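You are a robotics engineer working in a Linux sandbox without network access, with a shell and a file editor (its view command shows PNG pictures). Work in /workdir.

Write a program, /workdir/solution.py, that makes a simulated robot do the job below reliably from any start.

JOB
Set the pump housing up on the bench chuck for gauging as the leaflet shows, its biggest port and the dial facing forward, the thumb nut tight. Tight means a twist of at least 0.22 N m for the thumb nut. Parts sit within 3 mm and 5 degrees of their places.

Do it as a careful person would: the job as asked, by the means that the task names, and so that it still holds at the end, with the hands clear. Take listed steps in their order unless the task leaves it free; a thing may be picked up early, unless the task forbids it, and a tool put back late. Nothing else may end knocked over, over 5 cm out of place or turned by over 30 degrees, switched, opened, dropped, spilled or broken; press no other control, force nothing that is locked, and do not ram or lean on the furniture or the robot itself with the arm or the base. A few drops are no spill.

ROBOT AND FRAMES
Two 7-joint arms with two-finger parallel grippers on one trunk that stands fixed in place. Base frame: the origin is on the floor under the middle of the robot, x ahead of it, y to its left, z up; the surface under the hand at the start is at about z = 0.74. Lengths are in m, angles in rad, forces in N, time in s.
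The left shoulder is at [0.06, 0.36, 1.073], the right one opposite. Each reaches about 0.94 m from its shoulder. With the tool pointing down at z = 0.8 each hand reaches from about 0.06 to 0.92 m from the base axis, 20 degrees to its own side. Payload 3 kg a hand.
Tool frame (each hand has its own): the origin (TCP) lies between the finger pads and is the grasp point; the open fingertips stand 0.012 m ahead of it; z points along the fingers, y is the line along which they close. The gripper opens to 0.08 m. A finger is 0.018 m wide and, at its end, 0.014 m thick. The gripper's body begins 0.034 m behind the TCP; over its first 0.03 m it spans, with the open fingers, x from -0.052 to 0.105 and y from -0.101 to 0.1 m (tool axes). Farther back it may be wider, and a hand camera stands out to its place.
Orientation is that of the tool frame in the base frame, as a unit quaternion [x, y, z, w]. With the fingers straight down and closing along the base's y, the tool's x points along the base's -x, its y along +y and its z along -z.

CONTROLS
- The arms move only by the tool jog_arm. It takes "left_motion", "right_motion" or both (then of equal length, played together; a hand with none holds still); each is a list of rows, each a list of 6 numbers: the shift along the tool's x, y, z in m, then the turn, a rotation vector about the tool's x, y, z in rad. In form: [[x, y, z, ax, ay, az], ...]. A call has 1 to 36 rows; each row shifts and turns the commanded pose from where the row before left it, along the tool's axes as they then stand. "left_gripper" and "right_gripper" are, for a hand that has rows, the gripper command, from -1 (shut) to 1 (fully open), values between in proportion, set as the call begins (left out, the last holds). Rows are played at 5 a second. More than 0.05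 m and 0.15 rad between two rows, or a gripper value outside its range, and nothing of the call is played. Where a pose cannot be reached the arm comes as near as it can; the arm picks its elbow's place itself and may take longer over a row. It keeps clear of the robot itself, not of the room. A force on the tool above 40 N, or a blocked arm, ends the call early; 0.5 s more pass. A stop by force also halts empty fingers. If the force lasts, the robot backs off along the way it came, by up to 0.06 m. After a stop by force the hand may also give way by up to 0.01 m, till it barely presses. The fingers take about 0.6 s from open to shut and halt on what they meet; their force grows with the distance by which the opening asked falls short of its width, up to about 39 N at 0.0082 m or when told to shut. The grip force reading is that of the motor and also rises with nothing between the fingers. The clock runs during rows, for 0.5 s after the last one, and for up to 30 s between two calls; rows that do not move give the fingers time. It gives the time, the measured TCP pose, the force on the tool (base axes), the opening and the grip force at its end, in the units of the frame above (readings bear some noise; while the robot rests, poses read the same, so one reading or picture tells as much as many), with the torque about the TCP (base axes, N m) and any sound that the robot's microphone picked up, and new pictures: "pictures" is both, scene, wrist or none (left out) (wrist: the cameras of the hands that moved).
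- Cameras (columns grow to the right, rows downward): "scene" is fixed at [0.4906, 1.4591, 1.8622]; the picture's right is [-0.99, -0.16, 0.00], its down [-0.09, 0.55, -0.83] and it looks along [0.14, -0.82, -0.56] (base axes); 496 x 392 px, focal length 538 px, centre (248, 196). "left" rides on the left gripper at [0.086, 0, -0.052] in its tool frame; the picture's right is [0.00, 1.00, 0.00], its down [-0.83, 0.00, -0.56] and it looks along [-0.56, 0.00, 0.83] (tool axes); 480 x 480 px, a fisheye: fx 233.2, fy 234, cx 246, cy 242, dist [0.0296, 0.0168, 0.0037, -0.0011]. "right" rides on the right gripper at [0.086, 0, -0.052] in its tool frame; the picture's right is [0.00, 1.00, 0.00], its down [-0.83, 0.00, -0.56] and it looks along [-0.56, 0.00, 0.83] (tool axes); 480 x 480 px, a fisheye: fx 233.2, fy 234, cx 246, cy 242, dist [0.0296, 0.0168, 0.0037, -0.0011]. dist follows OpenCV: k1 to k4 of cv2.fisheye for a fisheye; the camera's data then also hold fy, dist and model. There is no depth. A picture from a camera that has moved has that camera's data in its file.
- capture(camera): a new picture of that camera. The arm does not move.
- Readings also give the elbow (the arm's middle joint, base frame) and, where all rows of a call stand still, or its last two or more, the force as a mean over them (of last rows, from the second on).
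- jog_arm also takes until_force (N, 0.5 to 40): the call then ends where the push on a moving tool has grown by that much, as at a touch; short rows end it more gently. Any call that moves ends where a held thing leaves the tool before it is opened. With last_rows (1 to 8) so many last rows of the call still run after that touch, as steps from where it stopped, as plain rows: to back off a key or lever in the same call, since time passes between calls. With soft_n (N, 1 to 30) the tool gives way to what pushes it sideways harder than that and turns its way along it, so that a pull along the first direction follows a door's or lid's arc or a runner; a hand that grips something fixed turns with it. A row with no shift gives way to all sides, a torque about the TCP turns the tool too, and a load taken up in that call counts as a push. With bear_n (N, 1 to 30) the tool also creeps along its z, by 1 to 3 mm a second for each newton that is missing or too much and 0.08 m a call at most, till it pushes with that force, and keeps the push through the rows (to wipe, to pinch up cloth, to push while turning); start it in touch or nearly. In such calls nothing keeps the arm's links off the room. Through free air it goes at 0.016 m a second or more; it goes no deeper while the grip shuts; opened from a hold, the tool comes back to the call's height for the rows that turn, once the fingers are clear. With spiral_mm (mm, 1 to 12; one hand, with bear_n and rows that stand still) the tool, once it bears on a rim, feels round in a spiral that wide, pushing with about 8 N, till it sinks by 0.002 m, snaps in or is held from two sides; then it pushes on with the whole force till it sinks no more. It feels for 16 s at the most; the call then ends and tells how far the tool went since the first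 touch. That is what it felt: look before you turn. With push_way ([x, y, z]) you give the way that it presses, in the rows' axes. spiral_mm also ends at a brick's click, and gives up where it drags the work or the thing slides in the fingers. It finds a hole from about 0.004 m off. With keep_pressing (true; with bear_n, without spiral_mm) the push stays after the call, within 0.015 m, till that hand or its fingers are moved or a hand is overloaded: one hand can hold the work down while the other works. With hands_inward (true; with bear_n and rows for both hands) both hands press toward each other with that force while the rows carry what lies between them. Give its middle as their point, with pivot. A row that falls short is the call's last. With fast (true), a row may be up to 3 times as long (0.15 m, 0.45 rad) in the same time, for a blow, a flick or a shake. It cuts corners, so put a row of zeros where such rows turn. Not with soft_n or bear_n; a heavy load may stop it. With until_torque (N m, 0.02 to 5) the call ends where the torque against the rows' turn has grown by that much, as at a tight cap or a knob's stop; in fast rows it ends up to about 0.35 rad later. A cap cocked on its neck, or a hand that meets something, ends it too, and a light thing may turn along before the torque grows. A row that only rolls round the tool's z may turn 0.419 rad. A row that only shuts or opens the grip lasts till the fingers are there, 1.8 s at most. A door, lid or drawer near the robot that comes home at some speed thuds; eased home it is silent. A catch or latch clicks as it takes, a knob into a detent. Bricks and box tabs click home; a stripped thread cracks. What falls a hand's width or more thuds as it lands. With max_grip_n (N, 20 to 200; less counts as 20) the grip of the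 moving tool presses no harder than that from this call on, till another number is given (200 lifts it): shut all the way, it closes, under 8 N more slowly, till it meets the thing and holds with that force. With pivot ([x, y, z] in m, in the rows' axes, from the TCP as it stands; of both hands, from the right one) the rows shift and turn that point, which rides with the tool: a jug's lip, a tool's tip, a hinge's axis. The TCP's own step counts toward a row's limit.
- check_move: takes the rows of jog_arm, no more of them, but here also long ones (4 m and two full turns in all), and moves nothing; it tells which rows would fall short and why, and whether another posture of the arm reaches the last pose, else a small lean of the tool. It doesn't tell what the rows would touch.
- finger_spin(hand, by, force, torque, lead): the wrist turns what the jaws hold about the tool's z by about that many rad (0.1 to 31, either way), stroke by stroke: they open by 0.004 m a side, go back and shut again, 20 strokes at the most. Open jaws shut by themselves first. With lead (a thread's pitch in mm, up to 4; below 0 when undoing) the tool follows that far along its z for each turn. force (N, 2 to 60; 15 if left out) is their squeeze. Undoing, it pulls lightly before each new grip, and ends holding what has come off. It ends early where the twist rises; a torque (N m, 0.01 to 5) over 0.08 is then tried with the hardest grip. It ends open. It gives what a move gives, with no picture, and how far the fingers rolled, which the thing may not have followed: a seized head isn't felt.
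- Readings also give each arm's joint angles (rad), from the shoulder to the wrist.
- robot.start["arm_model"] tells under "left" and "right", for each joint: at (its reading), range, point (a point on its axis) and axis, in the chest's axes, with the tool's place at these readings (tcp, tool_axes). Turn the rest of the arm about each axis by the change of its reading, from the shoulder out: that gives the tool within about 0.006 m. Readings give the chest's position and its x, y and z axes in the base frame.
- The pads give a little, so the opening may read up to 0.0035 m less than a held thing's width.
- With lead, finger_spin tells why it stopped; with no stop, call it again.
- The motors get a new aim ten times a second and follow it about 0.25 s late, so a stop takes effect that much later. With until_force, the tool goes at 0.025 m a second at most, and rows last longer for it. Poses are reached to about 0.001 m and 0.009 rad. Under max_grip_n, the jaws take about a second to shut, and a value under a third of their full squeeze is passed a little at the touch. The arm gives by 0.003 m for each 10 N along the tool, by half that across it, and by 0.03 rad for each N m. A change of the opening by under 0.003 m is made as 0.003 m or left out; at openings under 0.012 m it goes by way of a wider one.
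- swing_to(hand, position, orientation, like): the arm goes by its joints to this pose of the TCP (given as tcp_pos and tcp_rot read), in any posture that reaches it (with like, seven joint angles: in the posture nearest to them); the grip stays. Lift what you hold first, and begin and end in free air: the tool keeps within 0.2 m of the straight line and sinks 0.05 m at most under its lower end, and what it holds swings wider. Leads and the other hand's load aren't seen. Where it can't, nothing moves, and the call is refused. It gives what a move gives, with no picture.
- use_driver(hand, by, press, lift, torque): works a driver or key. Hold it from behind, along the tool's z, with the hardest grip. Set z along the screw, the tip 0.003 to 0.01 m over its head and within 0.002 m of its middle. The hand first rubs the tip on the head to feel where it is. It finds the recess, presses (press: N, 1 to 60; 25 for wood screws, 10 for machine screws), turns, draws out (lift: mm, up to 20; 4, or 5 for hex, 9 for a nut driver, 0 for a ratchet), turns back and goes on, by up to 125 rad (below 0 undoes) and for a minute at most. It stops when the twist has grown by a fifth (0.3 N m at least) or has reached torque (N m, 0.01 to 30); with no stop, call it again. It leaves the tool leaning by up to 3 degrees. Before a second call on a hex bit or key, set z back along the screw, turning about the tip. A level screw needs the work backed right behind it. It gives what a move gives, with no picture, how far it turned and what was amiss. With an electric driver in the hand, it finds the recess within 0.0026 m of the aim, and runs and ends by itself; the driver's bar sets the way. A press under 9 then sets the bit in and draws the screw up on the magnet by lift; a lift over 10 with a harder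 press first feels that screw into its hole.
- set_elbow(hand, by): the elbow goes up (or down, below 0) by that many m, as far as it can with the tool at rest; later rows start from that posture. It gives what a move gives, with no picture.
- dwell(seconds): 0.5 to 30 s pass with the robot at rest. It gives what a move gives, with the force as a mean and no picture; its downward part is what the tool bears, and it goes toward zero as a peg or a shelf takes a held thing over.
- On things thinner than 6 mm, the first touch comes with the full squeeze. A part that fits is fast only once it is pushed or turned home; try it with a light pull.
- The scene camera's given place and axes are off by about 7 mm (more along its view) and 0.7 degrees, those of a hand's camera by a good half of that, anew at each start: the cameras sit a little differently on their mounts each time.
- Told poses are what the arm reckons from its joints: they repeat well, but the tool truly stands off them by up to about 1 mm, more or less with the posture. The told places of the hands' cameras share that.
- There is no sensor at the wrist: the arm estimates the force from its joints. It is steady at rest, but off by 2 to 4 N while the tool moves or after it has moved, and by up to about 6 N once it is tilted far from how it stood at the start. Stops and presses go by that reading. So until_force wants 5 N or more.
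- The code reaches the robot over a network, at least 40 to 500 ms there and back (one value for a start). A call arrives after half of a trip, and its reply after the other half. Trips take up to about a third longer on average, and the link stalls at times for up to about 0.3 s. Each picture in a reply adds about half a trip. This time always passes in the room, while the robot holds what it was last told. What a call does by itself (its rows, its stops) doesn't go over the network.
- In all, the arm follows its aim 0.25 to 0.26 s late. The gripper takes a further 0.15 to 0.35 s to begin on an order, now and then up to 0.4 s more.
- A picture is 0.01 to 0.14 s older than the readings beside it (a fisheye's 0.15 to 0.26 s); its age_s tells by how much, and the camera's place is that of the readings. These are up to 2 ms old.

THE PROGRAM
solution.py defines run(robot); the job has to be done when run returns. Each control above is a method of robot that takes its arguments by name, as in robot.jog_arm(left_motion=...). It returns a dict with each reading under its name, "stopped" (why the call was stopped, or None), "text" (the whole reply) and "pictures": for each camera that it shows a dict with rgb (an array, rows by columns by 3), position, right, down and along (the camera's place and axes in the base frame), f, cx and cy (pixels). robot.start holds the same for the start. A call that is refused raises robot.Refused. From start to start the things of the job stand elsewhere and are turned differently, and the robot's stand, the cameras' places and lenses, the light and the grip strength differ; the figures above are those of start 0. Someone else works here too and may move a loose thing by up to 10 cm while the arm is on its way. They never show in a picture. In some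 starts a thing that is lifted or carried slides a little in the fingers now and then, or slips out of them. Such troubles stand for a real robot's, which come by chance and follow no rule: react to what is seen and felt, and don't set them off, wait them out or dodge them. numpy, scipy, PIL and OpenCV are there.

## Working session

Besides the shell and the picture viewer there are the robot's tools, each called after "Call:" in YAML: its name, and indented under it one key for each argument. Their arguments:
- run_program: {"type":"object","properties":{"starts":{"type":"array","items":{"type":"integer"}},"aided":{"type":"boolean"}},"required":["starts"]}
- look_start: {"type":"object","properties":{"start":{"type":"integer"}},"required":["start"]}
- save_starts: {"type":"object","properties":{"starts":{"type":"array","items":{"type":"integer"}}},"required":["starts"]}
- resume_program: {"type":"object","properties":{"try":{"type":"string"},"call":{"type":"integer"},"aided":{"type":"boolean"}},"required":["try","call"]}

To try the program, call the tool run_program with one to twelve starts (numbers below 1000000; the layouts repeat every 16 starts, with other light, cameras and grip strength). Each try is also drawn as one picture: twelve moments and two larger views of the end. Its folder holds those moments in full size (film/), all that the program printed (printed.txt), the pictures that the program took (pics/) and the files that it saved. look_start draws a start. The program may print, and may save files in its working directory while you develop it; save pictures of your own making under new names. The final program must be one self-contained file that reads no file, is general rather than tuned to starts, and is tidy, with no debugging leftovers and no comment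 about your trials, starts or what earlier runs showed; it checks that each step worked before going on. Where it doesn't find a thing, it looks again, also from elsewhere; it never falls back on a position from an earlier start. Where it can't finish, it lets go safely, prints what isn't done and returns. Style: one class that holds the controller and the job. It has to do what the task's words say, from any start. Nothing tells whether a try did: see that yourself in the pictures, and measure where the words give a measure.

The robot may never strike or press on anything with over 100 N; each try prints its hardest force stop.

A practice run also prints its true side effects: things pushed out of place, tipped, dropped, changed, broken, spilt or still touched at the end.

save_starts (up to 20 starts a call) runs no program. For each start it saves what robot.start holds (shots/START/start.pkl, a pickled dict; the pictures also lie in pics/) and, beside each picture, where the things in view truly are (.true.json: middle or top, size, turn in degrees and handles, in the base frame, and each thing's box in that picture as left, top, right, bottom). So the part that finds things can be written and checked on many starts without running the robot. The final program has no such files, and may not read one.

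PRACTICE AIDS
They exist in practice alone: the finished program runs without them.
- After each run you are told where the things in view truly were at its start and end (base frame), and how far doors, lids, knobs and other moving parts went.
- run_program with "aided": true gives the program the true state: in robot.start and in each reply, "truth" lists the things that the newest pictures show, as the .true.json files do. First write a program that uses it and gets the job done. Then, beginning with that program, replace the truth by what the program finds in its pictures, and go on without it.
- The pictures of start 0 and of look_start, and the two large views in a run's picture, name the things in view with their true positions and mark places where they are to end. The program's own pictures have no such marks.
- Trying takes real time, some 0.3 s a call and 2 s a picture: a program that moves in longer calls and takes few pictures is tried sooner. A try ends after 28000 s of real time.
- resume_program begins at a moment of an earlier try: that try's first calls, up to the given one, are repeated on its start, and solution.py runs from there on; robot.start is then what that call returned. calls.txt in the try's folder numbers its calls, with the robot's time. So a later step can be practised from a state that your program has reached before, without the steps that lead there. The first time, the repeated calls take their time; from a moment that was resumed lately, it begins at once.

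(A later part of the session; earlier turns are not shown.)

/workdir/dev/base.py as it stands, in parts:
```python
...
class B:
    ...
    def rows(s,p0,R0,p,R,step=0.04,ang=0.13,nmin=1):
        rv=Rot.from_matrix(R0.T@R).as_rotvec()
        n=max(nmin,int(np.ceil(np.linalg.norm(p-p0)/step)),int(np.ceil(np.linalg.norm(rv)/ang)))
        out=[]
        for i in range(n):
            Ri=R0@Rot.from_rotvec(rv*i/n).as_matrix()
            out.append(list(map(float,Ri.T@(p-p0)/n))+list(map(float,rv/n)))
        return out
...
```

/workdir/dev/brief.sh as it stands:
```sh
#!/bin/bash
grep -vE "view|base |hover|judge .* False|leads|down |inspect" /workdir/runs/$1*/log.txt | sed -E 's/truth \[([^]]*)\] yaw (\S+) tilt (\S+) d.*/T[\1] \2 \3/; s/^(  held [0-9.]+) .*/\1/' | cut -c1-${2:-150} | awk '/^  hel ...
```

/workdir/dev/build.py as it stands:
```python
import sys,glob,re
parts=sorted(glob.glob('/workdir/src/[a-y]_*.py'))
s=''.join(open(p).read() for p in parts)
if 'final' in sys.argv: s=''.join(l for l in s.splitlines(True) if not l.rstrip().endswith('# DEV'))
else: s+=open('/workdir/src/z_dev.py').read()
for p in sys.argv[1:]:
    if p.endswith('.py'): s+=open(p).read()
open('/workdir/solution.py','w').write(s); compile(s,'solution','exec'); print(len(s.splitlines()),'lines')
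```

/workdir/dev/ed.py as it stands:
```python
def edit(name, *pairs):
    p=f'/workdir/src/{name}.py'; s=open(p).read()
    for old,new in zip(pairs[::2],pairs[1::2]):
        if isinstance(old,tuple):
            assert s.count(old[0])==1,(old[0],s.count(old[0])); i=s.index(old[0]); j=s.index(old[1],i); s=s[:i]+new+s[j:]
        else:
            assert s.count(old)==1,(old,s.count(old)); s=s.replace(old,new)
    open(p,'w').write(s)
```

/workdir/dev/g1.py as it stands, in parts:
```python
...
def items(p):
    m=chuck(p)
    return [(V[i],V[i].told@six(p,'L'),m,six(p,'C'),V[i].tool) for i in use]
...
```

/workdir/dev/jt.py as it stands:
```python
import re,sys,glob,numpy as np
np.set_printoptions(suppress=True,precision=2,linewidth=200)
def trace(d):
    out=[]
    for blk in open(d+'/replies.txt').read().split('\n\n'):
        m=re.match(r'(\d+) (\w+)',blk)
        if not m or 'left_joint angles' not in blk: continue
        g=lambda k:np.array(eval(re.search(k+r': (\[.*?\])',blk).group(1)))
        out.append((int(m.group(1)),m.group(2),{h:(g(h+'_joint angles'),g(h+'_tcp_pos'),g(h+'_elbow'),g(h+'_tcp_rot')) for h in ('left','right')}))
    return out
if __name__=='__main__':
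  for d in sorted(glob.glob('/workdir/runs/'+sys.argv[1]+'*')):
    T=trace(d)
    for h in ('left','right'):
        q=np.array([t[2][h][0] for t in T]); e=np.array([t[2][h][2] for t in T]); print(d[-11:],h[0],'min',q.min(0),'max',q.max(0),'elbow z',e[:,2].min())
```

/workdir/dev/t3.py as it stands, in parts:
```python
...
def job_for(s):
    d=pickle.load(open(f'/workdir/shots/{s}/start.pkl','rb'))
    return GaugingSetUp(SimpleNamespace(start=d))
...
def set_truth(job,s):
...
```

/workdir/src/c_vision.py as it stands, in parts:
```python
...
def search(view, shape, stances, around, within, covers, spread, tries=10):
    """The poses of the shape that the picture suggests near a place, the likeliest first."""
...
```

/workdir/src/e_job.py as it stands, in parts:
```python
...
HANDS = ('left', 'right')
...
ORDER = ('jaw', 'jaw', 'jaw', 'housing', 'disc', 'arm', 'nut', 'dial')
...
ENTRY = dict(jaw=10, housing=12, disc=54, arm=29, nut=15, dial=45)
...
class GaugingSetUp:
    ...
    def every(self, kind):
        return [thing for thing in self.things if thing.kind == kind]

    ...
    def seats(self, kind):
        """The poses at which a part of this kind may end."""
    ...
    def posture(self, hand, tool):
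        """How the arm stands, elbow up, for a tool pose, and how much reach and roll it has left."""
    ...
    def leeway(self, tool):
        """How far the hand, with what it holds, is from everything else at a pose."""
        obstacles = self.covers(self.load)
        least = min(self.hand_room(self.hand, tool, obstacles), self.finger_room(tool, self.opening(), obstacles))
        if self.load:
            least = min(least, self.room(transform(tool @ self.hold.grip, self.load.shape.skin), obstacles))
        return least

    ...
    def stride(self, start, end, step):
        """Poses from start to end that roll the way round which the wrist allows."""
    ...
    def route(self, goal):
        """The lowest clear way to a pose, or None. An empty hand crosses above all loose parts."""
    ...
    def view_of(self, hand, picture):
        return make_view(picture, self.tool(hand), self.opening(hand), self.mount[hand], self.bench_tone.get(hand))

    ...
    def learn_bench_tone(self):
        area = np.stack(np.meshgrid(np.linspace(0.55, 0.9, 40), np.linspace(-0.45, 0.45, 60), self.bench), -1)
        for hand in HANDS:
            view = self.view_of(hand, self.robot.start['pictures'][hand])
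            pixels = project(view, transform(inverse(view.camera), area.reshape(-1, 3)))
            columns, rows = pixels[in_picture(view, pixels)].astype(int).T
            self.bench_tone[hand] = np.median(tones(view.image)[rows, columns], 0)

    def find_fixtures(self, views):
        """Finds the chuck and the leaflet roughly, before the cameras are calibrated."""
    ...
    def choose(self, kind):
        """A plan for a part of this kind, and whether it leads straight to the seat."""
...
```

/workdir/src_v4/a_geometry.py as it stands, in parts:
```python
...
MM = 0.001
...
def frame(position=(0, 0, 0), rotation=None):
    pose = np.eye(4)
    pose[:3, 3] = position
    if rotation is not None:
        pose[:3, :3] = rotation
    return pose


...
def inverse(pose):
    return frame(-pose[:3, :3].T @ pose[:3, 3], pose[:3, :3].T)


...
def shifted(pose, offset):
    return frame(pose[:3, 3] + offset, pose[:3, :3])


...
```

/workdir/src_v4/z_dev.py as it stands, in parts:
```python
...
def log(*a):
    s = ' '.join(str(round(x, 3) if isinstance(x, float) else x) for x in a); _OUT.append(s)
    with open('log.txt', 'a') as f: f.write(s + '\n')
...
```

```bash
cd /workdir/dev; cat > t8.py <<'P'
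from t3 import *
from jt import trace
job=job_for(0); rows=[]
for d in sorted(glob.glob('/workdir/runs/02[57]*')):
    for n,_,hs in trace(d)[::3]:
        for h,(q,p,e,r) in hs.items():
            po=job.posture(h,frame(p,Rotation.from_quat(r).as_matrix())); rows.append((po.upturn,-np.cos(q[4])*np.sign(q[5]),q[4],q[5],po.bend))
R=np.array(rows); print(len(R),np.percentile(R[:,0]-R[:,1],[0.1,1,50,99,99.9]),'q5',np.percentile(abs(R[:,2]),[50,90,99,99.9,100]),'q6',np.percentile(R[:,3],[0,0.1,1,10]))
print(R[R[:,0]>-0.2][::4][:15])
P
python3 t8.py; python3 t3.py 0 16 p | sed -E 's/chuck.*leaflet[^|]*//'
```

```text
2658 [-0.31 -0.27 -0.    0.11  0.82] q5 [0.07 0.55 0.88 2.83 2.87] q6 [-0.58 -0.56  0.35  0.62]
[[ 0.97  0.99 -0.16 -0.18  0.18]
 [-0.11 -0.96  2.87 -0.57  0.57]
 [ 1.    0.92  0.4  -0.12  0.13]]
0 | jaw l 0.5 | jaw l 1.1 | jaw l 1.8 | hou l 1.0 | dis r 0.6 | arm r 1.2 | nut r 0.4 | dia r 0.9 6s
1 | jaw l 0.5 | jaw l 1.0 | jaw l 2.2 INDIRECT | hou l 1.1 | dis r 0.6 | arm r 1.3 | nut r 0.9 | dia r 0.9 7s
2 | jaw l 0.5 | jaw l 0.9 | jaw l 1.5 | hou l 1.1 | dis r 0.6 | arm r 0.7 | nut r 0.4 | dia r 0.7 6s
3 | jaw l 0.5 | jaw l 0.6 | jaw l 0.9 | hou l 0.5 | dis r 0.6 | arm r 2.1 | nut r 0.9 | dia r 1.1 6s
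4 | jaw l 0.5 | jaw l 0.7 | jaw l 1.4 | hou l 0.6 | dis r 0.6 | arm r 0.7 | nut r 0.4 | dia r 0.7 6s
5 | jaw l 0.6 | jaw l 0.8 | jaw l 0.9 | hou l 0.5 | dis r 0.6 | arm r 2.3 | nut r 0.5 | dia r 0.5 6s
6 | jaw l 0.5 | jaw l 0.9 | jaw l 1.5 | hou l 0.6 | dis r 0.6 | arm r 1.6 | nut r 0.4 | dia r 1.0 6s
7 | jaw l 0.6 | jaw l 1.1 | jaw l 2.0 INDIRECT | hou l 0.6 | dis r 0.6 | arm r 2.1 | nut r 1.0 | dia r 0.5 7s
8 | jaw l 0.7 | jaw l 0.9 | jaw l 1.7 | hou l 0.6 | dis l 0.6 | arm r 0.9 | nut r 0.4 | dia r 1.0 7s
9 | jaw l 0.5 | jaw l 0.7 | jaw l 1.0 | hou l 0.6 | dis r 0.6 | arm r 2.1 | nut r 0.7 | dia r 0.9 6s
10 | jaw l 0.5 | jaw l 0.7 | jaw l 0.9 | hou l 0.5 | dis r 0.6 | arm r 0.6 | nut r 0.4 | dia r 2.0 6s
11 | jaw l 0.5 | jaw l 0.6 | jaw l 2.4 INDIRECT | hou l 0.6 | dis r 0.6 | arm r 1.2 | nut r 0.5 | dia r 1.6 8s
12 | jaw l 0.8 | jaw l 0.9 | jaw l 1.9 INDIRECT | hou l 0.6 | dis r 0.6 | arm r 0.6 | nut r 0.7 | dia r 1.0 7s
13 | jaw l 0.6 | jaw l 0.6 | jaw l 1.3 | hou l 0.6 | dis r 0.6 | arm r 2.1 | nut r 0.4 | dia r 0.6 6s
14 | jaw l 0.6 | jaw l 1.1 | jaw l 2.2 | hou l 0.6 | dis r 0.6 | arm r 0.6 | nut r 0.4 | dia r 1.1 6s
15 | jaw l 1.1 | jaw l 1.6 | jaw l 1.4 INDIRECT | hou l 0.7 | dis r 0.6 | arm r 2.2 | nut r 0.6 | dia r 0.5 8s
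```

```bash
cd /workdir; diff -r src_v4 src | grep -c '^[<>]'; grep -n "upturn\|turned_to_stem\|STEM" src/*.py | cut -c1-140; python3 dev/build.py final; awk 'length>120 {print FNR": "length}' solution.py; python3 dev/build.py; ls runs | tail -3
```

```text
35
src/b_models.py:139:STEM = dial_shape(stem_only=True)
src/c_vision.py:222:def turned_to_stem(views, pose, covers):
src/c_vision.py:225:        matches = [find_edges(view, STEM, pose, covers, 2) for view in views]
src/e_job.py:172:                               upturn=unit(np.cross(forearm, along)) @ unit(np.cross(forearm, Z)))
src/e_job.py:182:                + max(0, 0.5 - posture.bend) * 2 + max(0, posture.upturn + 0.2) * 2 + 0.5 * failures)
src/e_job.py:367:            found = lead(turned_to_stem(views, found.pose, covers), spread)
1708 lines
1785 lines
027_start79
027_start80
027_start81
```

Call:
run_program:
  starts: [82,83,84,85,86,87,88,89,90,91,92,93]
  aided: true

```text
start 82: the program ran to its end; ended at 584 s after 193 calls; force stops 0; side effects: none; picture: runs/028_start82/film.png
truly, at the start (base frame, m): top jaw middle [0.595, 0.218, 0.754], turned -66.0 degrees; top jaw middle [0.58, 0.139, 0.754], turned -83.0 degrees; top jaw middle [0.666, 0.196, 0.754], turned -86.0 degrees; pump housing middle [0.651, 0.384, 0.784], turned -69.0 degrees; setting disc middle [0.579, -0.062, 0.775], turned -96.0 degrees; gauge arm middle [0.671, -0.177, 0.747], turned -98.0 degrees; dial gauge middle [0.801, -0.303, 0.802], turned -109.0 degrees; thumb nut middle [0.703, -0.356, 0.754], turned -103.0 degrees; gauge rest middle [0.801, -0.303, 0.765], turned -109.0 degrees
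truly, at the end (base frame, m): top jaw middle [0.775, -0.006, 0.827], turned -60.0 degrees; top jaw middle [0.73, 0.02, 0.827], turned -180.0 degrees; top jaw middle [0.775, 0.046, 0.827], turned 60.0 degrees; pump housing middle [0.758, 0.02, 0.874], turned -103.0 degrees; setting disc middle [0.76, 0.021, 0.899], turned -81.0 degrees; gauge arm middle [0.76, -0.029, 0.972], turned -90.0 degrees; dial gauge middle [0.76, 0.02, 0.991], turned -90.0 degrees; thumb nut middle [0.76, -0.077, 0.993], turned -129.0 degrees
The set-up is complete.
real s 793 cpu 53 views 63

start 83: the program ran to its end; ended at 667 s after 217 calls; force stops 0; side effects: none; picture: runs/028_start83/film.png
truly, at the start (base frame, m): top jaw middle [0.575, 0.189, 0.754], turned -90.0 degrees; top jaw middle [0.639, 0.195, 0.754], turned -104.0 degrees; top jaw middle [0.714, 0.186, 0.754], turned -88.0 degrees; pump housing middle [0.79, 0.371, 0.784], turned -54.0 degrees; setting disc middle [0.602, -0.121, 0.775], turned -104.0 degrees; gauge arm middle [0.681, -0.259, 0.747], turned -89.0 degrees; dial gauge middle [0.813, -0.297, 0.802], turned -64.0 degrees; thumb nut middle [0.572, -0.248, 0.754], turned -68.0 degrees; gauge rest middle [0.814, -0.297, 0.765], turned -64.0 degrees
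truly, at the end (base frame, m): top jaw middle [0.73, 0.02, 0.827], turned -179.0 degrees; top jaw middle [0.775, 0.046, 0.827], turned 60.0 degrees; top jaw middle [0.775, -0.006, 0.827], turned -60.0 degrees; pump housing middle [0.758, 0.02, 0.874], turned -103.0 degrees; setting disc middle [0.76, 0.021, 0.899], turned 92.0 degrees; gauge arm middle [0.76, -0.029, 0.972], turned -90.0 degrees; dial gauge middle [0.76, 0.02, 0.991], turned -90.0 degrees; thumb nut middle [0.76, -0.077, 0.993], turned -95.0 degrees
Setback: the gauge arm slipped out of the fingers.
The set-up is complete.
real s 873 cpu 62 views 68

start 84: the program ran to its end; ended at 563 s after 199 calls; force stops 0; side effects: none; picture: runs/028_start84/film.png
truly, at the start (base frame, m): top jaw middle [0.583, 0.169, 0.754], turned -114.0 degrees; top jaw middle [0.684, 0.181, 0.754], turned -81.0 degrees; top jaw middle [0.761, 0.201, 0.754], turned -49.0 degrees; pump housing middle [0.707, 0.355, 0.784], turned -99.0 degrees; setting disc middle [0.611, -0.107, 0.775], turned -126.0 degrees; gauge arm middle [0.702, -0.245, 0.747], turned -109.0 degrees; dial gauge middle [0.828, -0.217, 0.802], turned -83.0 degrees; thumb nut middle [0.681, -0.358, 0.754], turned -123.0 degrees
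truly, at the end (base frame, m): top jaw middle [0.775, -0.006, 0.827], turned -60.0 degrees; top jaw middle [0.775, 0.046, 0.827], turned 60.0 degrees; top jaw middle [0.73, 0.02, 0.827], turned -179.0 degrees; pump housing middle [0.758, 0.02, 0.874], turned -102.0 degrees; setting disc middle [0.761, 0.02, 0.899], turned 25.0 degrees; gauge arm middle [0.76, -0.029, 0.972], turned -90.0 degrees; dial gauge middle [0.76, 0.02, 0.991], turned -90.0 degrees; thumb nut middle [0.76, -0.077, 0.993], turned -146.0 degrees
The set-up is complete.
real s 795 cpu 52 views 64

start 85: the program ran to its end; ended at 691 s after 219 calls; force stops 0; side effects: none; picture: runs/028_start85/film.png
truly, at the start (base frame, m): top jaw middle [0.624, 0.223, 0.754], turned -98.0 degrees; top jaw middle [0.694, 0.147, 0.754], turned -87.0 degrees; top jaw middle [0.71, 0.222, 0.754], turned -51.0 degrees; pump housing middle [0.832, 0.374, 0.784], turned -55.0 degrees; setting disc middle [0.597, -0.113, 0.775], turned -72.0 degrees; gauge arm middle [0.779, -0.231, 0.747], turned -101.0 degrees; dial gauge middle [0.856, -0.3, 0.802], turned -83.0 degrees; thumb nut middle [0.618, -0.196, 0.754], turned -89.0 degrees
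truly, at the end (base frame, m): top jaw middle [0.775, 0.046, 0.827], turned 60.0 degrees; top jaw middle [0.775, -0.006, 0.827], turned -60.0 degrees; top jaw middle [0.73, 0.02, 0.827], turned -180.0 degrees; pump housing middle [0.757, 0.02, 0.874], turned -103.0 degrees; setting disc middle [0.759, 0.021, 0.899], turned -58.0 degrees; gauge arm middle [0.76, -0.029, 0.972], turned -90.0 degrees; dial gauge middle [0.76, 0.02, 0.991], turned -90.0 degrees; thumb nut middle [0.76, -0.077, 0.993], turned -117.0 degrees
Setback: the top jaw slipped out of the fingers.
Setback: something has been moved.
The set-up is complete.
real s 873 cpu 67 views 71

start 86: the program ran to its end; ended at 582 s after 230 calls; force stops 0; side effects: none; picture: runs/028_start86/film.png
truly, at the start (base frame, m): top jaw middle [0.607, 0.191, 0.754], turned -85.0 degrees; top jaw middle [0.657, 0.231, 0.754], turned -108.0 degrees; top jaw middle [0.779, 0.153, 0.754], turned -88.0 degrees; pump housing middle [0.809, 0.391, 0.784], turned -81.0 degrees; setting disc middle [0.637, -0.133, 0.775], turned -109.0 degrees; gauge arm middle [0.729, -0.242, 0.747], turned -75.0 degrees; dial gauge middle [0.824, -0.288, 0.802], turned -74.0 degrees; thumb nut middle [0.742, -0.356, 0.754], turned -96.0 degrees; gauge rest middle [0.825, -0.288, 0.765], turned -74.0 degrees
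truly, at the end (base frame, m): top jaw middle [0.73, 0.02, 0.827], turned -179.0 degrees; top jaw middle [0.775, 0.046, 0.827], turned 60.0 degrees; top jaw middle [0.775, -0.006, 0.827], turned -59.0 degrees; pump housing middle [0.757, 0.019, 0.874], turned -103.0 degrees; setting disc middle [0.76, 0.02, 0.899], turned -80.0 degrees; gauge arm middle [0.76, -0.029, 0.972], turned -90.0 degrees; dial gauge middle [0.76, 0.02, 0.991], turned -90.0 degrees; thumb nut middle [0.76, -0.077, 0.993], turned -118.0 degrees
Setback: the fingers cannot get at the top jaw.
The set-up is complete.
real s 846 cpu 63 views 73

start 87: the program ran to its end; ended at 638 s after 224 calls; force stops 0; side effects: none; picture: runs/028_start87/film.png
truly, at the start (base frame, m): top jaw middle [0.631, 0.084, 0.754], turned -111.0 degrees; top jaw middle [0.71, 0.156, 0.754], turned -79.0 degrees; top jaw middle [0.663, 0.238, 0.754], turned -65.0 degrees; pump housing middle [0.742, 0.357, 0.784], turned -89.0 degrees; setting disc middle [0.602, -0.125, 0.775], turned -83.0 degrees; gauge arm middle [0.713, -0.256, 0.747], turned -71.0 degrees; dial gauge middle [0.839, -0.254, 0.802], turned -124.0 degrees; thumb nut middle [0.568, -0.311, 0.754], turned -73.0 degrees
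truly, at the end (base frame, m): top jaw middle [0.775, -0.006, 0.827], turned -60.0 degrees; top jaw middle [0.775, 0.046, 0.827], turned 60.0 degrees; top jaw middle [0.73, 0.02, 0.827], turned -180.0 degrees; pump housing middle [0.757, 0.02, 0.874], turned -103.0 degrees; setting disc middle [0.76, 0.021, 0.899], turned 142.0 degrees; gauge arm middle [0.76, -0.029, 0.972], turned -90.0 degrees; dial gauge middle [0.76, 0.02, 0.991], turned -90.0 degrees; thumb nut middle [0.76, -0.077, 0.993], turned -105.0 degrees
Setback: the top jaw slipped out of the fingers.
The set-up is complete.
real s 866 cpu 73 views 71

start 88: the program ran to its end; ended at 1535 s after 477 calls; force stops 0; side effects: check knob on the floor; picture: runs/028_start88/film.png
truly, at the start (base frame, m): top jaw middle [0.559, 0.214, 0.754], turned -67.0 degrees; top jaw middle [0.551, 0.127, 0.754], turned -98.0 degrees; top jaw middle [0.667, 0.231, 0.754], turned -69.0 degrees; pump housing middle [0.766, 0.37, 0.784], turned -106.0 degrees; setting disc middle [0.617, -0.054, 0.775], turned -98.0 degrees; gauge arm middle [0.662, -0.198, 0.747], turned -119.0 degrees; dial gauge middle [0.81, -0.248, 0.802], turned -55.0 degrees; thumb nut middle [0.686, -0.3, 0.754], turned -104.0 degrees
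truly, at the end (base frame, m): top jaw middle [0.775, -0.006, 0.827], turned -59.0 degrees; top jaw middle [0.73, 0.02, 0.827], turned -179.0 degrees; top jaw middle [0.775, 0.046, 0.827], turned 60.0 degrees; pump housing middle [0.758, 0.02, 0.874], turned -102.0 degrees; setting disc middle [0.76, 0.02, 0.899], turned -98.0 degrees; gauge arm middle [0.76, -0.028, 0.97], turned -90.0 degrees; dial gauge middle [0.81, -0.248, 0.802], turned -55.0 degrees; thumb nut middle [0.186, -0.327, 0.016], turned -161.0 degrees
Setback: the thumb nut slipped out of the fingers.
Setback: a thumb nut was not found.
Setback: the fingers cannot get at the thumb nut.
Setback: a thumb nut was not found.
Setback: a thumb nut was not found.
Setback: the fingers cannot get at the thumb nut.
Setback: a thumb nut was not found.
Setback: a thumb nut was not found.
Setback: the fingers cannot get at the thumb nut.
Setback: a thumb nut was not found.
Setback: a thumb nut was not found.
Setback: a thumb nut was not found.
Setback: the fingers cannot get at the thumb nut.
Stopped: the thumb nut could not be fitted.
Not in place: dial gauge, thumb nut.
real s 1791 cpu 496 views 189

start 89: the program ran to its end; ended at 613 s after 205 calls; force stops 0; side effects: none; picture: runs/028_start89/film.png
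truly, at the start (base frame, m): top jaw middle [0.569, 0.142, 0.754], turned -117.0 degrees; top jaw middle [0.632, 0.142, 0.754], turned -116.0 degrees; top jaw middle [0.804, 0.2, 0.754], turned -115.0 degrees; pump housing middle [0.836, 0.338, 0.784], turned -87.0 degrees; setting disc middle [0.615, -0.105, 0.775], turned -114.0 degrees; gauge arm middle [0.772, -0.272, 0.747], turned -96.0 degrees; dial gauge middle [0.854, -0.26, 0.802], turned -69.0 degrees; thumb nut middle [0.608, -0.337, 0.754], turned -88.0 degrees
truly, at the end (base frame, m): top jaw middle [0.775, -0.006, 0.827], turned -59.0 degrees; top jaw middle [0.775, 0.046, 0.827], turned 60.0 degrees; top jaw middle [0.73, 0.02, 0.827], turned -179.0 degrees; pump housing middle [0.757, 0.02, 0.874], turned -102.0 degrees; setting disc middle [0.76, 0.021, 0.899], turned 22.0 degrees; gauge arm middle [0.76, -0.029, 0.972], turned -90.0 degrees; dial gauge middle [0.76, 0.02, 0.991], turned -90.0 degrees; thumb nut middle [0.76, -0.077, 0.993], turned -114.0 degrees
Setback: something has been moved.
The set-up is complete.
real s 879 cpu 58 views 68

start 90: the program ran to its end; ended at 531 s after 199 calls; force stops 0; side effects: none; picture: runs/028_start90/film.png
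truly, at the start (base frame, m): top jaw middle [0.574, 0.099, 0.754], turned -63.0 degrees; top jaw middle [0.663, 0.255, 0.754], turned -99.0 degrees; top jaw middle [0.695, 0.183, 0.754], turned -65.0 degrees; pump housing middle [0.841, 0.376, 0.784], turned -70.0 degrees; setting disc middle [0.623, -0.096, 0.775], turned -76.0 degrees; gauge arm middle [0.725, -0.266, 0.747], turned -88.0 degrees; dial gauge middle [0.823, -0.165, 0.802], turned -76.0 degrees; thumb nut middle [0.651, -0.252, 0.754], turned -98.0 degrees
truly, at the end (base frame, m): top jaw middle [0.73, 0.02, 0.827], turned -180.0 degrees; top jaw middle [0.775, 0.046, 0.827], turned 60.0 degrees; top jaw middle [0.775, -0.006, 0.827], turned -60.0 degrees; pump housing middle [0.757, 0.019, 0.874], turned -103.0 degrees; setting disc middle [0.76, 0.02, 0.899], turned 149.0 degrees; gauge arm middle [0.76, -0.029, 0.972], turned -90.0 degrees; dial gauge middle [0.76, 0.02, 0.991], turned -90.0 degrees; thumb nut middle [0.76, -0.077, 0.993], turned -122.0 degrees
Setback: the hand did not get to the dial gauge.
The set-up is complete.
real s 758 cpu 53 views 63

start 91: the program ran to its end; ended at 1791 s after 504 calls; force stops 0; side effects: check knob on the floor; picture: runs/028_start91/film.png
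truly, at the start (base frame, m): top jaw middle [0.601, 0.202, 0.754], turned -111.0 degrees; top jaw middle [0.695, 0.138, 0.754], turned -115.0 degrees; top jaw middle [0.766, 0.19, 0.754], turned -100.0 degrees; pump housing middle [0.765, 0.403, 0.784], turned -101.0 degrees; setting disc middle [0.634, -0.117, 0.775], turned -68.0 degrees; gauge arm middle [0.743, -0.25, 0.747], turned -59.0 degrees; dial gauge middle [0.838, -0.167, 0.802], turned -82.0 degrees; thumb nut middle [0.623, -0.224, 0.754], turned -93.0 degrees
truly, at the end (base frame, m): top jaw middle [0.775, 0.046, 0.827], turned 60.0 degrees; top jaw middle [0.73, 0.02, 0.827], turned -180.0 degrees; top jaw middle [0.775, -0.006, 0.827], turned -61.0 degrees; pump housing middle [0.757, 0.02, 0.874], turned -102.0 degrees; setting disc middle [0.76, 0.021, 0.899], turned 36.0 degrees; gauge arm middle [0.76, -0.028, 0.97], turned -90.0 degrees; dial gauge middle [0.838, -0.167, 0.802], turned -82.0 degrees
Setback: the top jaw slipped out of the fingers.
Setback: the thumb nut slipped out of the fingers.
Setback: a thumb nut was not found.
Setback: something has been moved.
Setback: a thumb nut was not found.
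Setback: something has been moved.
Setback: the fingers cannot get at the thumb nut.
Setback: the fingers cannot get at the thumb nut.
Setback: something has been moved.
Setback: a thumb nut was not found.
Setback: the fingers cannot get at the thumb nut.
Setback: the fingers cannot get at the thumb nut.
Setback: the fingers cannot get at the thumb nut.
Setback: a thumb nut was not found.
Stopped: the thumb nut could not be fitted.
Not in place: dial gauge, thumb nut.
real s 2022 cpu 596 views 203

start 92: the program ran to its end; ended at 674 s after 222 calls; force stops 0; side effects: none; picture: runs/028_start92/film.png
truly, at the start (base frame, m): top jaw middle [0.58, 0.199, 0.754], turned -76.0 degrees; top jaw middle [0.554, 0.102, 0.754], turned -107.0 degrees; top jaw middle [0.855, 0.225, 0.754], turned -101.0 degrees; pump housing middle [0.748, 0.391, 0.784], turned -43.0 degrees; setting disc middle [0.591, -0.087, 0.775], turned -71.0 degrees; gauge arm middle [0.712, -0.215, 0.747], turned -56.0 degrees; dial gauge middle [0.845, -0.292, 0.802], turned -73.0 degrees; thumb nut middle [0.6, -0.211, 0.754], turned -76.0 degrees
truly, at the end (base frame, m): top jaw middle [0.73, 0.02, 0.827], turned 180.0 degrees; top jaw middle [0.775, 0.046, 0.827], turned 60.0 degrees; top jaw middle [0.775, -0.006, 0.827], turned -60.0 degrees; pump housing middle [0.757, 0.02, 0.874], turned -102.0 degrees; setting disc middle [0.76, 0.021, 0.899], turned 152.0 degrees; gauge arm middle [0.76, -0.029, 0.972], turned -90.0 degrees; dial gauge middle [0.76, 0.02, 0.991], turned -90.0 degrees; thumb nut middle [0.76, -0.077, 0.993], turned -103.0 degrees
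The set-up is complete.
real s 912 cpu 57 views 73

start 93: the program ran to its end; ended at 802 s after 279 calls; force stops 0; side effects: none; picture: runs/028_start93/film.png
truly, at the start (base frame, m): top jaw middle [0.601, 0.142, 0.754], turned -105.0 degrees; top jaw middle [0.662, 0.134, 0.754], turned -79.0 degrees; top jaw middle [0.744, 0.14, 0.754], turned -95.0 degrees; pump housing middle [0.747, 0.359, 0.784], turned -69.0 degrees; setting disc middle [0.612, -0.055, 0.775], turned -92.0 degrees; gauge arm middle [0.746, -0.19, 0.747], turned -85.0 degrees; dial gauge middle [0.826, -0.243, 0.802], turned -94.0 degrees; thumb nut middle [0.665, -0.198, 0.754], turned -80.0 degrees
truly, at the end (base frame, m): top jaw middle [0.73, 0.02, 0.827], turned -180.0 degrees; top jaw middle [0.775, 0.046, 0.827], turned 61.0 degrees; top jaw middle [0.775, -0.006, 0.827], turned -60.0 degrees; pump housing middle [0.757, 0.02, 0.874], turned -102.0 degrees; setting disc middle [0.76, 0.021, 0.899], turned -82.0 degrees; gauge arm middle [0.76, -0.029, 0.972], turned -90.0 degrees; dial gauge middle [0.76, 0.02, 0.991], turned -90.0 degrees; thumb nut middle [0.76, -0.077, 0.993], turned -106.0 degrees
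Setback: the top jaw slipped out of the fingers.
Setback: something has been moved.
The set-up is complete.
real s 1011 cpu 112 views 92
```

```bash
cd /workdir; for s in 88 91; do echo == $s; dev/brief.sh 028_start$s 190 | awk '/PLAN nut/{f=1} f' | head -16; done; python3 - <<'P'
import re,glob
# all slips so far: where was the hand
for d in sorted(glob.glob('/workdir/runs/0*')):
    try: L=open(d+'/log.txt').read().splitlines(); R=open(d+'/replies.txt').read().split('\n\n')
    except Exception: continue
    if int(d.split('/')[-1][:3])<15: continue
    for i,l in enumerate(L):
        m=re.match(r'SETBACK the (thumb nut) slipped out of the fingers t ([\d.]+)',l)
        if not m: continue
        t=float(m.group(2)); k=[j for j,b in enumerate(R) if f'\nt: {t}\n' in b]
        if not k: continue
        b=R[k[0]-1]; hand=re.search(r"'(left|right)_motion",b); hand=hand.group(1) if hand else 'right'
        pos=re.search(hand+r'_tcp_pos: (\[.*?\])',b).group(1); p0=re.search(hand+r'_tcp_pos: (\[.*?\])',R[k[0]-2]).group(1)
        row=re.search(r'stopped in row (\d+)',b); n=re.search(r"_motion': (\d+)",b)
        f=next((x for x in L[i:] if 'found nut' in x),''); tr=re.search(r'truth (\[.*?\]) yaw \S+ tilt (\S+)',f)
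        print(d.split('/')[-1],p0,'->',pos,row and row.group(1),'/',n and n.group(1),tr and tr.groups())
P
```

```text
== 88
PLAN nut right True 0.39 pick (0.686 -0.300 0.760 cam 172 z[0.00 -0.00]) place (0.760 -0.077 1.000 cam -180 z[-0.00 -0.00]) t 294.9
  ... a0.73 a0.64
 gripped 33.4 24.8 [0.40 0.28 -0.27 | 0.3 0.3 0.2]
  ... 0.6
   SOUND heard thud, thud
   stopped: stopped in row 13 (right hand): the held thing left the tool; the commanded pose is now the measured
  LOST nut fallen True
   SOUND heard thud, thud
SETBACK the thumb nut slipped out of the fingers t 318.9
SETBACK a thumb nut was not found t 446.0
  found nut 0.61 (816.3 -30.2 780.2 yaw 0.3 up[57.2 0.1 -0.04]) T[0.186, -0.327, 0.016] -161.0 63
  LOST nut fallen False
SETBACK the fingers cannot get at the thumb nut t 530.6
SETBACK a thumb nut was not found t 671.3
SETBACK a thumb nut was not found t 758.8
   SWUNG right [0.037, -0.408, -0.12, 2.419, -0.052, 1.127, -0.051]
== 91
PLAN nut right True 0.53 pick (0.622 -0.224 0.759 cam 180 z[0.00 -0.00]) place (0.760 -0.077 0.999 cam 180 z[-0.00 0.00]) t 424.9
  ... a0.58 a0.67
 gripped 32.6 44.0 [-0.14 -0.26 0.07 | -0.0 -0.1 -0.2]
  ... 0.55
   SOUND heard thud
   stopped: stopped in row 17 (right hand): the held thing left the tool; the commanded pose is now the measured
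  LOST nut fallen True
   SOUND heard thud
SETBACK the thumb nut slipped out of the fingers t 457.6
SETBACK a thumb nut was not found t 633.8
  found nut 0.49 (599.9 697.7 750.8 yaw -84.3 up[0.2 50.7 0.47]) T[0.73, 0.435, 0.017] -123.0 90
PLAN nut left False 10.65 pick (0.600 0.717 0.764 cam 92 z[-0.03 -0.38]) place (0.642 0.499 0.761 cam 180 z[-0.64 0.00]) t 739.8
  ... a0.0
  LOST nut fallen False
SETBACK something has been moved t 765.6
SETBACK a thumb nut was not found t 928.5
015_start8 [0.6859, -0.2993, 0.7596] -> [0.6857, -0.2996, 0.785] 3 / 3 ('[0.685, -0.3, 0.754]', '0')Traceback (most recent call last):
  File "<stdin>", line 13, in <module>
AttributeError: 'NoneType' object has no attribute 'group'
```

```bash
cd /workdir; cat > dev/slips.py <<'P'
import re,glob,sys
KEY={'thumb nut':'nut','top jaw':'jaw','pump housing':'housing','setting disc':'disc','gauge arm':'arm','dial gauge':'dial'}
out=[]
for d in sorted(glob.glob('/workdir/runs/0*')):
    try: L=open(d+'/log.txt').read().splitlines(); R=open(d+'/replies.txt').read().split('\n\n')
    except Exception: continue
    if int(d.split('/')[-1][:3])<15: continue
    for i,l in enumerate(L):
        m=re.match(r'SETBACK the (.*) slipped out of the fingers t ([\d.]+)',l)
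        if not m: continue
        kind=KEY[m.group(1)]; t=float(m.group(2)); k=[j for j,b in enumerate(R) if f'\nt: {t}\n' in b]
        if not k: continue
        J=[b for b in R[:k[0]] if '_tcp_pos' in b]; b=J[-1]
        hand=re.search(r"'(left|right)_motion",b); hand=hand.group(1) if hand else 'right'
        pos=eval(re.search(hand+r'_tcp_pos: (\[.*?\])',b).group(1))
        f=next((x for x in L[i:] if 'found '+kind in x),''); tr=re.search(r'truth (\[.*?\]) yaw \S+ tilt (\S+)',f)
        out.append((kind,d.split('/')[-1],'at %.2f %.2f %.2f'%tuple(pos),'->',*(tr.groups() if tr else ())))
for o in sorted(out):
    if len(sys.argv)<2 or o[0] in sys.argv: print(*o)
P
python3 dev/slips.py nut dial disc arm
```

```text
arm 015_start8 at 0.62 -0.21 0.88 -> [0.624, -0.201, 0.747] 180
arm 015_start8 at 0.65 -0.22 0.86 -> [0.624, -0.198, 0.747] 180
arm 028_start83 at 0.68 -0.22 1.04 -> [0.682, -0.266, 0.747] 0
dial 016_start56 at 0.81 -0.25 0.88 -> [0.81, -0.248, 0.802] 0
dial 025_start66 at 0.80 -0.30 0.87 -> [0.801, -0.303, 0.802] 0
dial 027_start72 at 0.81 -0.25 0.87 -> [0.81, -0.247, 0.802] 0
dial 027_start77 at 0.83 -0.24 0.88 -> [1.021, -0.294, 0.751] 90
disc 015_start8 at 0.62 -0.05 0.82 -> [0.619, -0.052, 0.775] 0
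disc 017_start37 at 0.60 -0.11 0.88 -> [0.6, -0.116, 0.775] 0
disc 019_start49 at 0.57 -0.13 0.83 -> [0.572, -0.127, 0.775] 0
disc 025_start58 at 0.62 -0.10 0.91 -> [0.621, -0.095, 0.775] 0
disc 025_start65 at 0.57 -0.13 0.82 -> [0.575, -0.126, 0.775] 0
nut 015_start8 at 0.69 -0.30 0.79 -> [0.685, -0.3, 0.754] 0
nut 016_start44 at 0.60 -0.21 0.86 -> [0.584, -0.209, 0.754] 0
nut 016_start45 at 0.66 -0.20 0.97 -> [0.518, -0.326, 0.754] 180
nut 019_start47 at 0.63 -0.28 0.92 -> [0.796, -0.225, 0.754] 180
nut 019_start54 at 0.64 -0.30 0.79 -> [0.629, -0.329, 0.754] 0
nut 019_start54 at 0.76 -0.10 1.05 -> [0.691, -0.318, 0.754] 180
nut 025_start58 at 0.65 -0.25 0.86 -> [0.637, -0.307, 0.754] 180
nut 027_start74 at 0.65 -0.25 0.88 -> [0.667, -0.312, 0.754] 180
nut 027_start75 at 0.62 -0.22 0.88 -> [0.585, -0.298, 0.754] 180
nut 027_start80 at 0.66 -0.37 0.86 -> [0.614, -0.415, 0.754] 180
nut 028_start88 at 0.69 -0.29 1.05 -> [0.186, -0.327, 0.016] 63
nut 028_start91 at 0.70 -0.14 1.05 -> [0.73, 0.435, 0.017] 90
```

```bash
cd /workdir/dev; cp -r ../src ../src_v5; python3 - <<'P'
from ed import edit
edit('a_geometry',"from itertools import compress, product","from itertools import compress, product, takewhile")
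edit('e_job','''    def route(self, goal):
        """The lowest clear way to a pose, or None. An empty hand crosses above all loose parts."""
        start = self.tool()
        ends =''','''    def route(self, goal):
        """A clear way to a pose, or None. A load is carried low and raised only where it has to be."""
        start, low = self.tool(), []
        rise = (goal - start)[2, 3]
        if self.load and rise > 0.04:
            along_bench = map(self.drawn_in, self.stride(start, shifted(goal, Z * -rise), 0.025))
            low = list(takewhile(lambda pose: self.leeway(pose) > 0.018, along_bench))
        for count in range(len(low), -1, -1):
            onward = self.crossing([start, *low][count], goal)
            if onward:
                return low[:count] + onward
        return None

    def crossing(self, start, goal):
        """The lowest clear way up, over and down, or None. An empty hand crosses above all loose parts."""
        ends =''',
"""            attempts[kind] += 1
""","""            attempts[kind] += 4 if any(thing.pose is None for thing in self.every(kind)) else 1
""")
P
cat > t9.py <<'P'
from t3 import *
# offline: carrying routes for the regular plans
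for s in range(16):
    job=job_for(s); job.learn_bench_tone(); job.find_fixtures([job.view_of(h,job.robot.start['pictures'][h]) for h in HANDS]); set_truth(job,s); line_=''; t0=time.time()
    for kind in ORDER:
        plan,direct=job.choose(kind); job.hand=plan.hand; th=plan.thing
        if direct:
            rise=55 if kind=='dial' else 25
            tool=shifted(plan.start@plan.grasp.pose,Z*rise*MM); job.load=th; job.hold=SimpleNamespace(grip=inverse(plan.grasp.pose))
            job.tool=lambda h=None:tool; job.opening=lambda h=None:plan.grasp.width
            goal=shifted(plan.goal,Z*(ENTRY[kind]+12)*MM)@plan.grasp.pose
            old=job.crossing(tool,goal); new=job.route(goal)
            def st(P):
                P=np.array([tool]+P)[:,:3,3]; d=np.linalg.norm(np.diff(P,axis=0),axis=1); return d.sum(),P[:,2].max(),d[P[1:,2]<tool[2,3]+0.005].sum()
            a,b=st(old) if old else (0,0,0),st(new) if new else (0,0,0)
            line_+=' | %s %.0f>%.0f low%.0f dz%.0f'%(kind[:3],a[0]*100,b[0]*100,b[2]*100,(b[1]-a[1])*100)
            job.load=None; del job.tool,job.opening
        th.pose=plan.goal if direct else job.seats(kind)[0]; th.seated=True
    print(s,line_,'%.0fs'%(time.time()-t0),flush=True)
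P
python3 t9.py
```

```text
0  | jaw 27>27 low0 dz0 | jaw 37>37 low5 dz0 | jaw 37>37 low5 dz0 | hou 50>50 low19 dz0 | dis 38>38 low0 dz0 | arm 49>49 low0 dz0 | nut 58>58 low16 dz0 | dia 56>56 low0 dz0 4s
1  | jaw 29>29 low5 dz0 | jaw 35>35 low0 dz0 | hou 52>52 low19 dz0 | dis 44>44 low2 dz0 | arm 46>46 low0 dz0 | nut 59>59 low19 dz0 | dia 62>62 low0 dz0 5s
2  | jaw 29>29 low4 dz0 | jaw 46>46 low3 dz0 | jaw 44>44 low7 dz0 | hou 53>53 low20 dz0 | dis 40>40 low0 dz0 | arm 46>46 low0 dz0 | nut 57>57 low5 dz0 | dia 60>60 low0 dz0 4s
3  | jaw 31>31 low2 dz0 | jaw 35>35 low2 dz0 | jaw 33>33 low7 dz0 | hou 49>49 low17 dz0 | dis 42>42 low2 dz0 | arm 53>53 low5 dz0 | nut 54>54 low14 dz0 | dia 59>59 low0 dz0 4s
4  | jaw 27>27 low3 dz0 | jaw 41>41 low5 dz0 | jaw 49>49 low4 dz0 | hou 47>47 low17 dz0 | dis 40>40 low0 dz0 | arm 51>51 low0 dz0 | nut 57>57 low8 dz0 | dia 52>52 low0 dz0 4s
5  | jaw 34>34 low3 dz0 | jaw 32>32 low0 dz0 | jaw 51>51 low6 dz0 | hou 49>49 low17 dz0 | dis 42>42 low0 dz0 | arm 49>49 low2 dz0 | nut 47>47 low7 dz0 | dia 61>61 low0 dz0 5s
6  | jaw 33>33 low0 dz0 | jaw 48>48 low4 dz0 | jaw 31>31 low0 dz0 | hou 51>51 low10 dz0 | dis 52>52 low0 dz0 | arm 50>50 low5 dz0 | nut 56>56 low2 dz0 | dia 59>59 low0 dz0 5s
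7  | jaw 24>24 low0 dz0 | jaw 36>36 low6 dz0 | hou 48>48 low17 dz0 | dis 42>42 low0 dz0 | arm 52>52 low5 dz0 | nut 58>58 low19 dz0 | dia 56>56 low0 dz0 5s
8  | jaw 32>32 low8 dz0 | jaw 31>31 low5 dz0 | jaw 46>46 low9 dz0 | hou 48>48 low19 dz0 | dis 37>37 low0 dz0 | arm 48>48 low0 dz0 | nut 52>52 low0 dz0 | dia 54>54 low0 dz0 5s
9  | jaw 28>28 low0 dz0 | jaw 40>40 low5 dz0 | jaw 50>50 low4 dz0 | hou 46>46 low14 dz0 | dis 40>40 low1 dz0 | arm 52>52 low0 dz0 | nut 58>58 low16 dz0 | dia 57>57 low0 dz0 5s
10  | jaw 35>35 low1 dz0 | jaw 36>36 low2 dz0 | jaw 44>44 low2 dz0 | hou 50>50 low20 dz0 | dis 38>38 low0 dz0 | arm 52>52 low5 dz0 | nut 49>49 low7 dz0 | dia 0>0 low0 dz0 4s
11  | jaw 34>34 low5 dz0 | jaw 35>35 low2 dz0 | hou 52>52 low22 dz0 | dis 39>39 low0 dz0 | arm 50>50 low0 dz0 | nut 48>48 low9 dz0 | dia 43>43 low0 dz0 5s
12  | jaw 34>34 low7 dz0 | jaw 50>50 low6 dz0 | hou 51>51 low19 dz0 | dis 40>40 low0 dz0 | arm 47>47 low2 dz0 | nut 49>49 low9 dz0 | dia 60>60 low0 dz0 4s
13  | jaw 31>31 low0 dz0 | jaw 30>30 low0 dz0 | jaw 44>44 low0 dz0 | hou 48>48 low16 dz0 | dis 37>37 low0 dz0 | arm 44>44 low0 dz0 | nut 44>44 low1 dz0 | dia 54>54 low0 dz0 5s
14  | jaw 23>23 low0 dz0 | jaw 31>31 low0 dz0 | jaw 54>54 low7 dz0 | hou 50>50 low20 dz0 | dis 40>40 low0 dz0 | arm 49>49 low0 dz0 | nut 45>45 low4 dz0 | dia 61>61 low0 dz0 5s
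15  | jaw 35>35 low9 dz0 | jaw 33>33 low0 dz0 | hou 52>52 low22 dz0 | dis 43>43 low2 dz0 | arm 44>44 low0 dz0 | nut 53>53 low12 dz0 | dia 57>57 low0 dz0 6s
```

```bash
cd /workdir; python3 dev/build.py
```

```text
1797 lines
```

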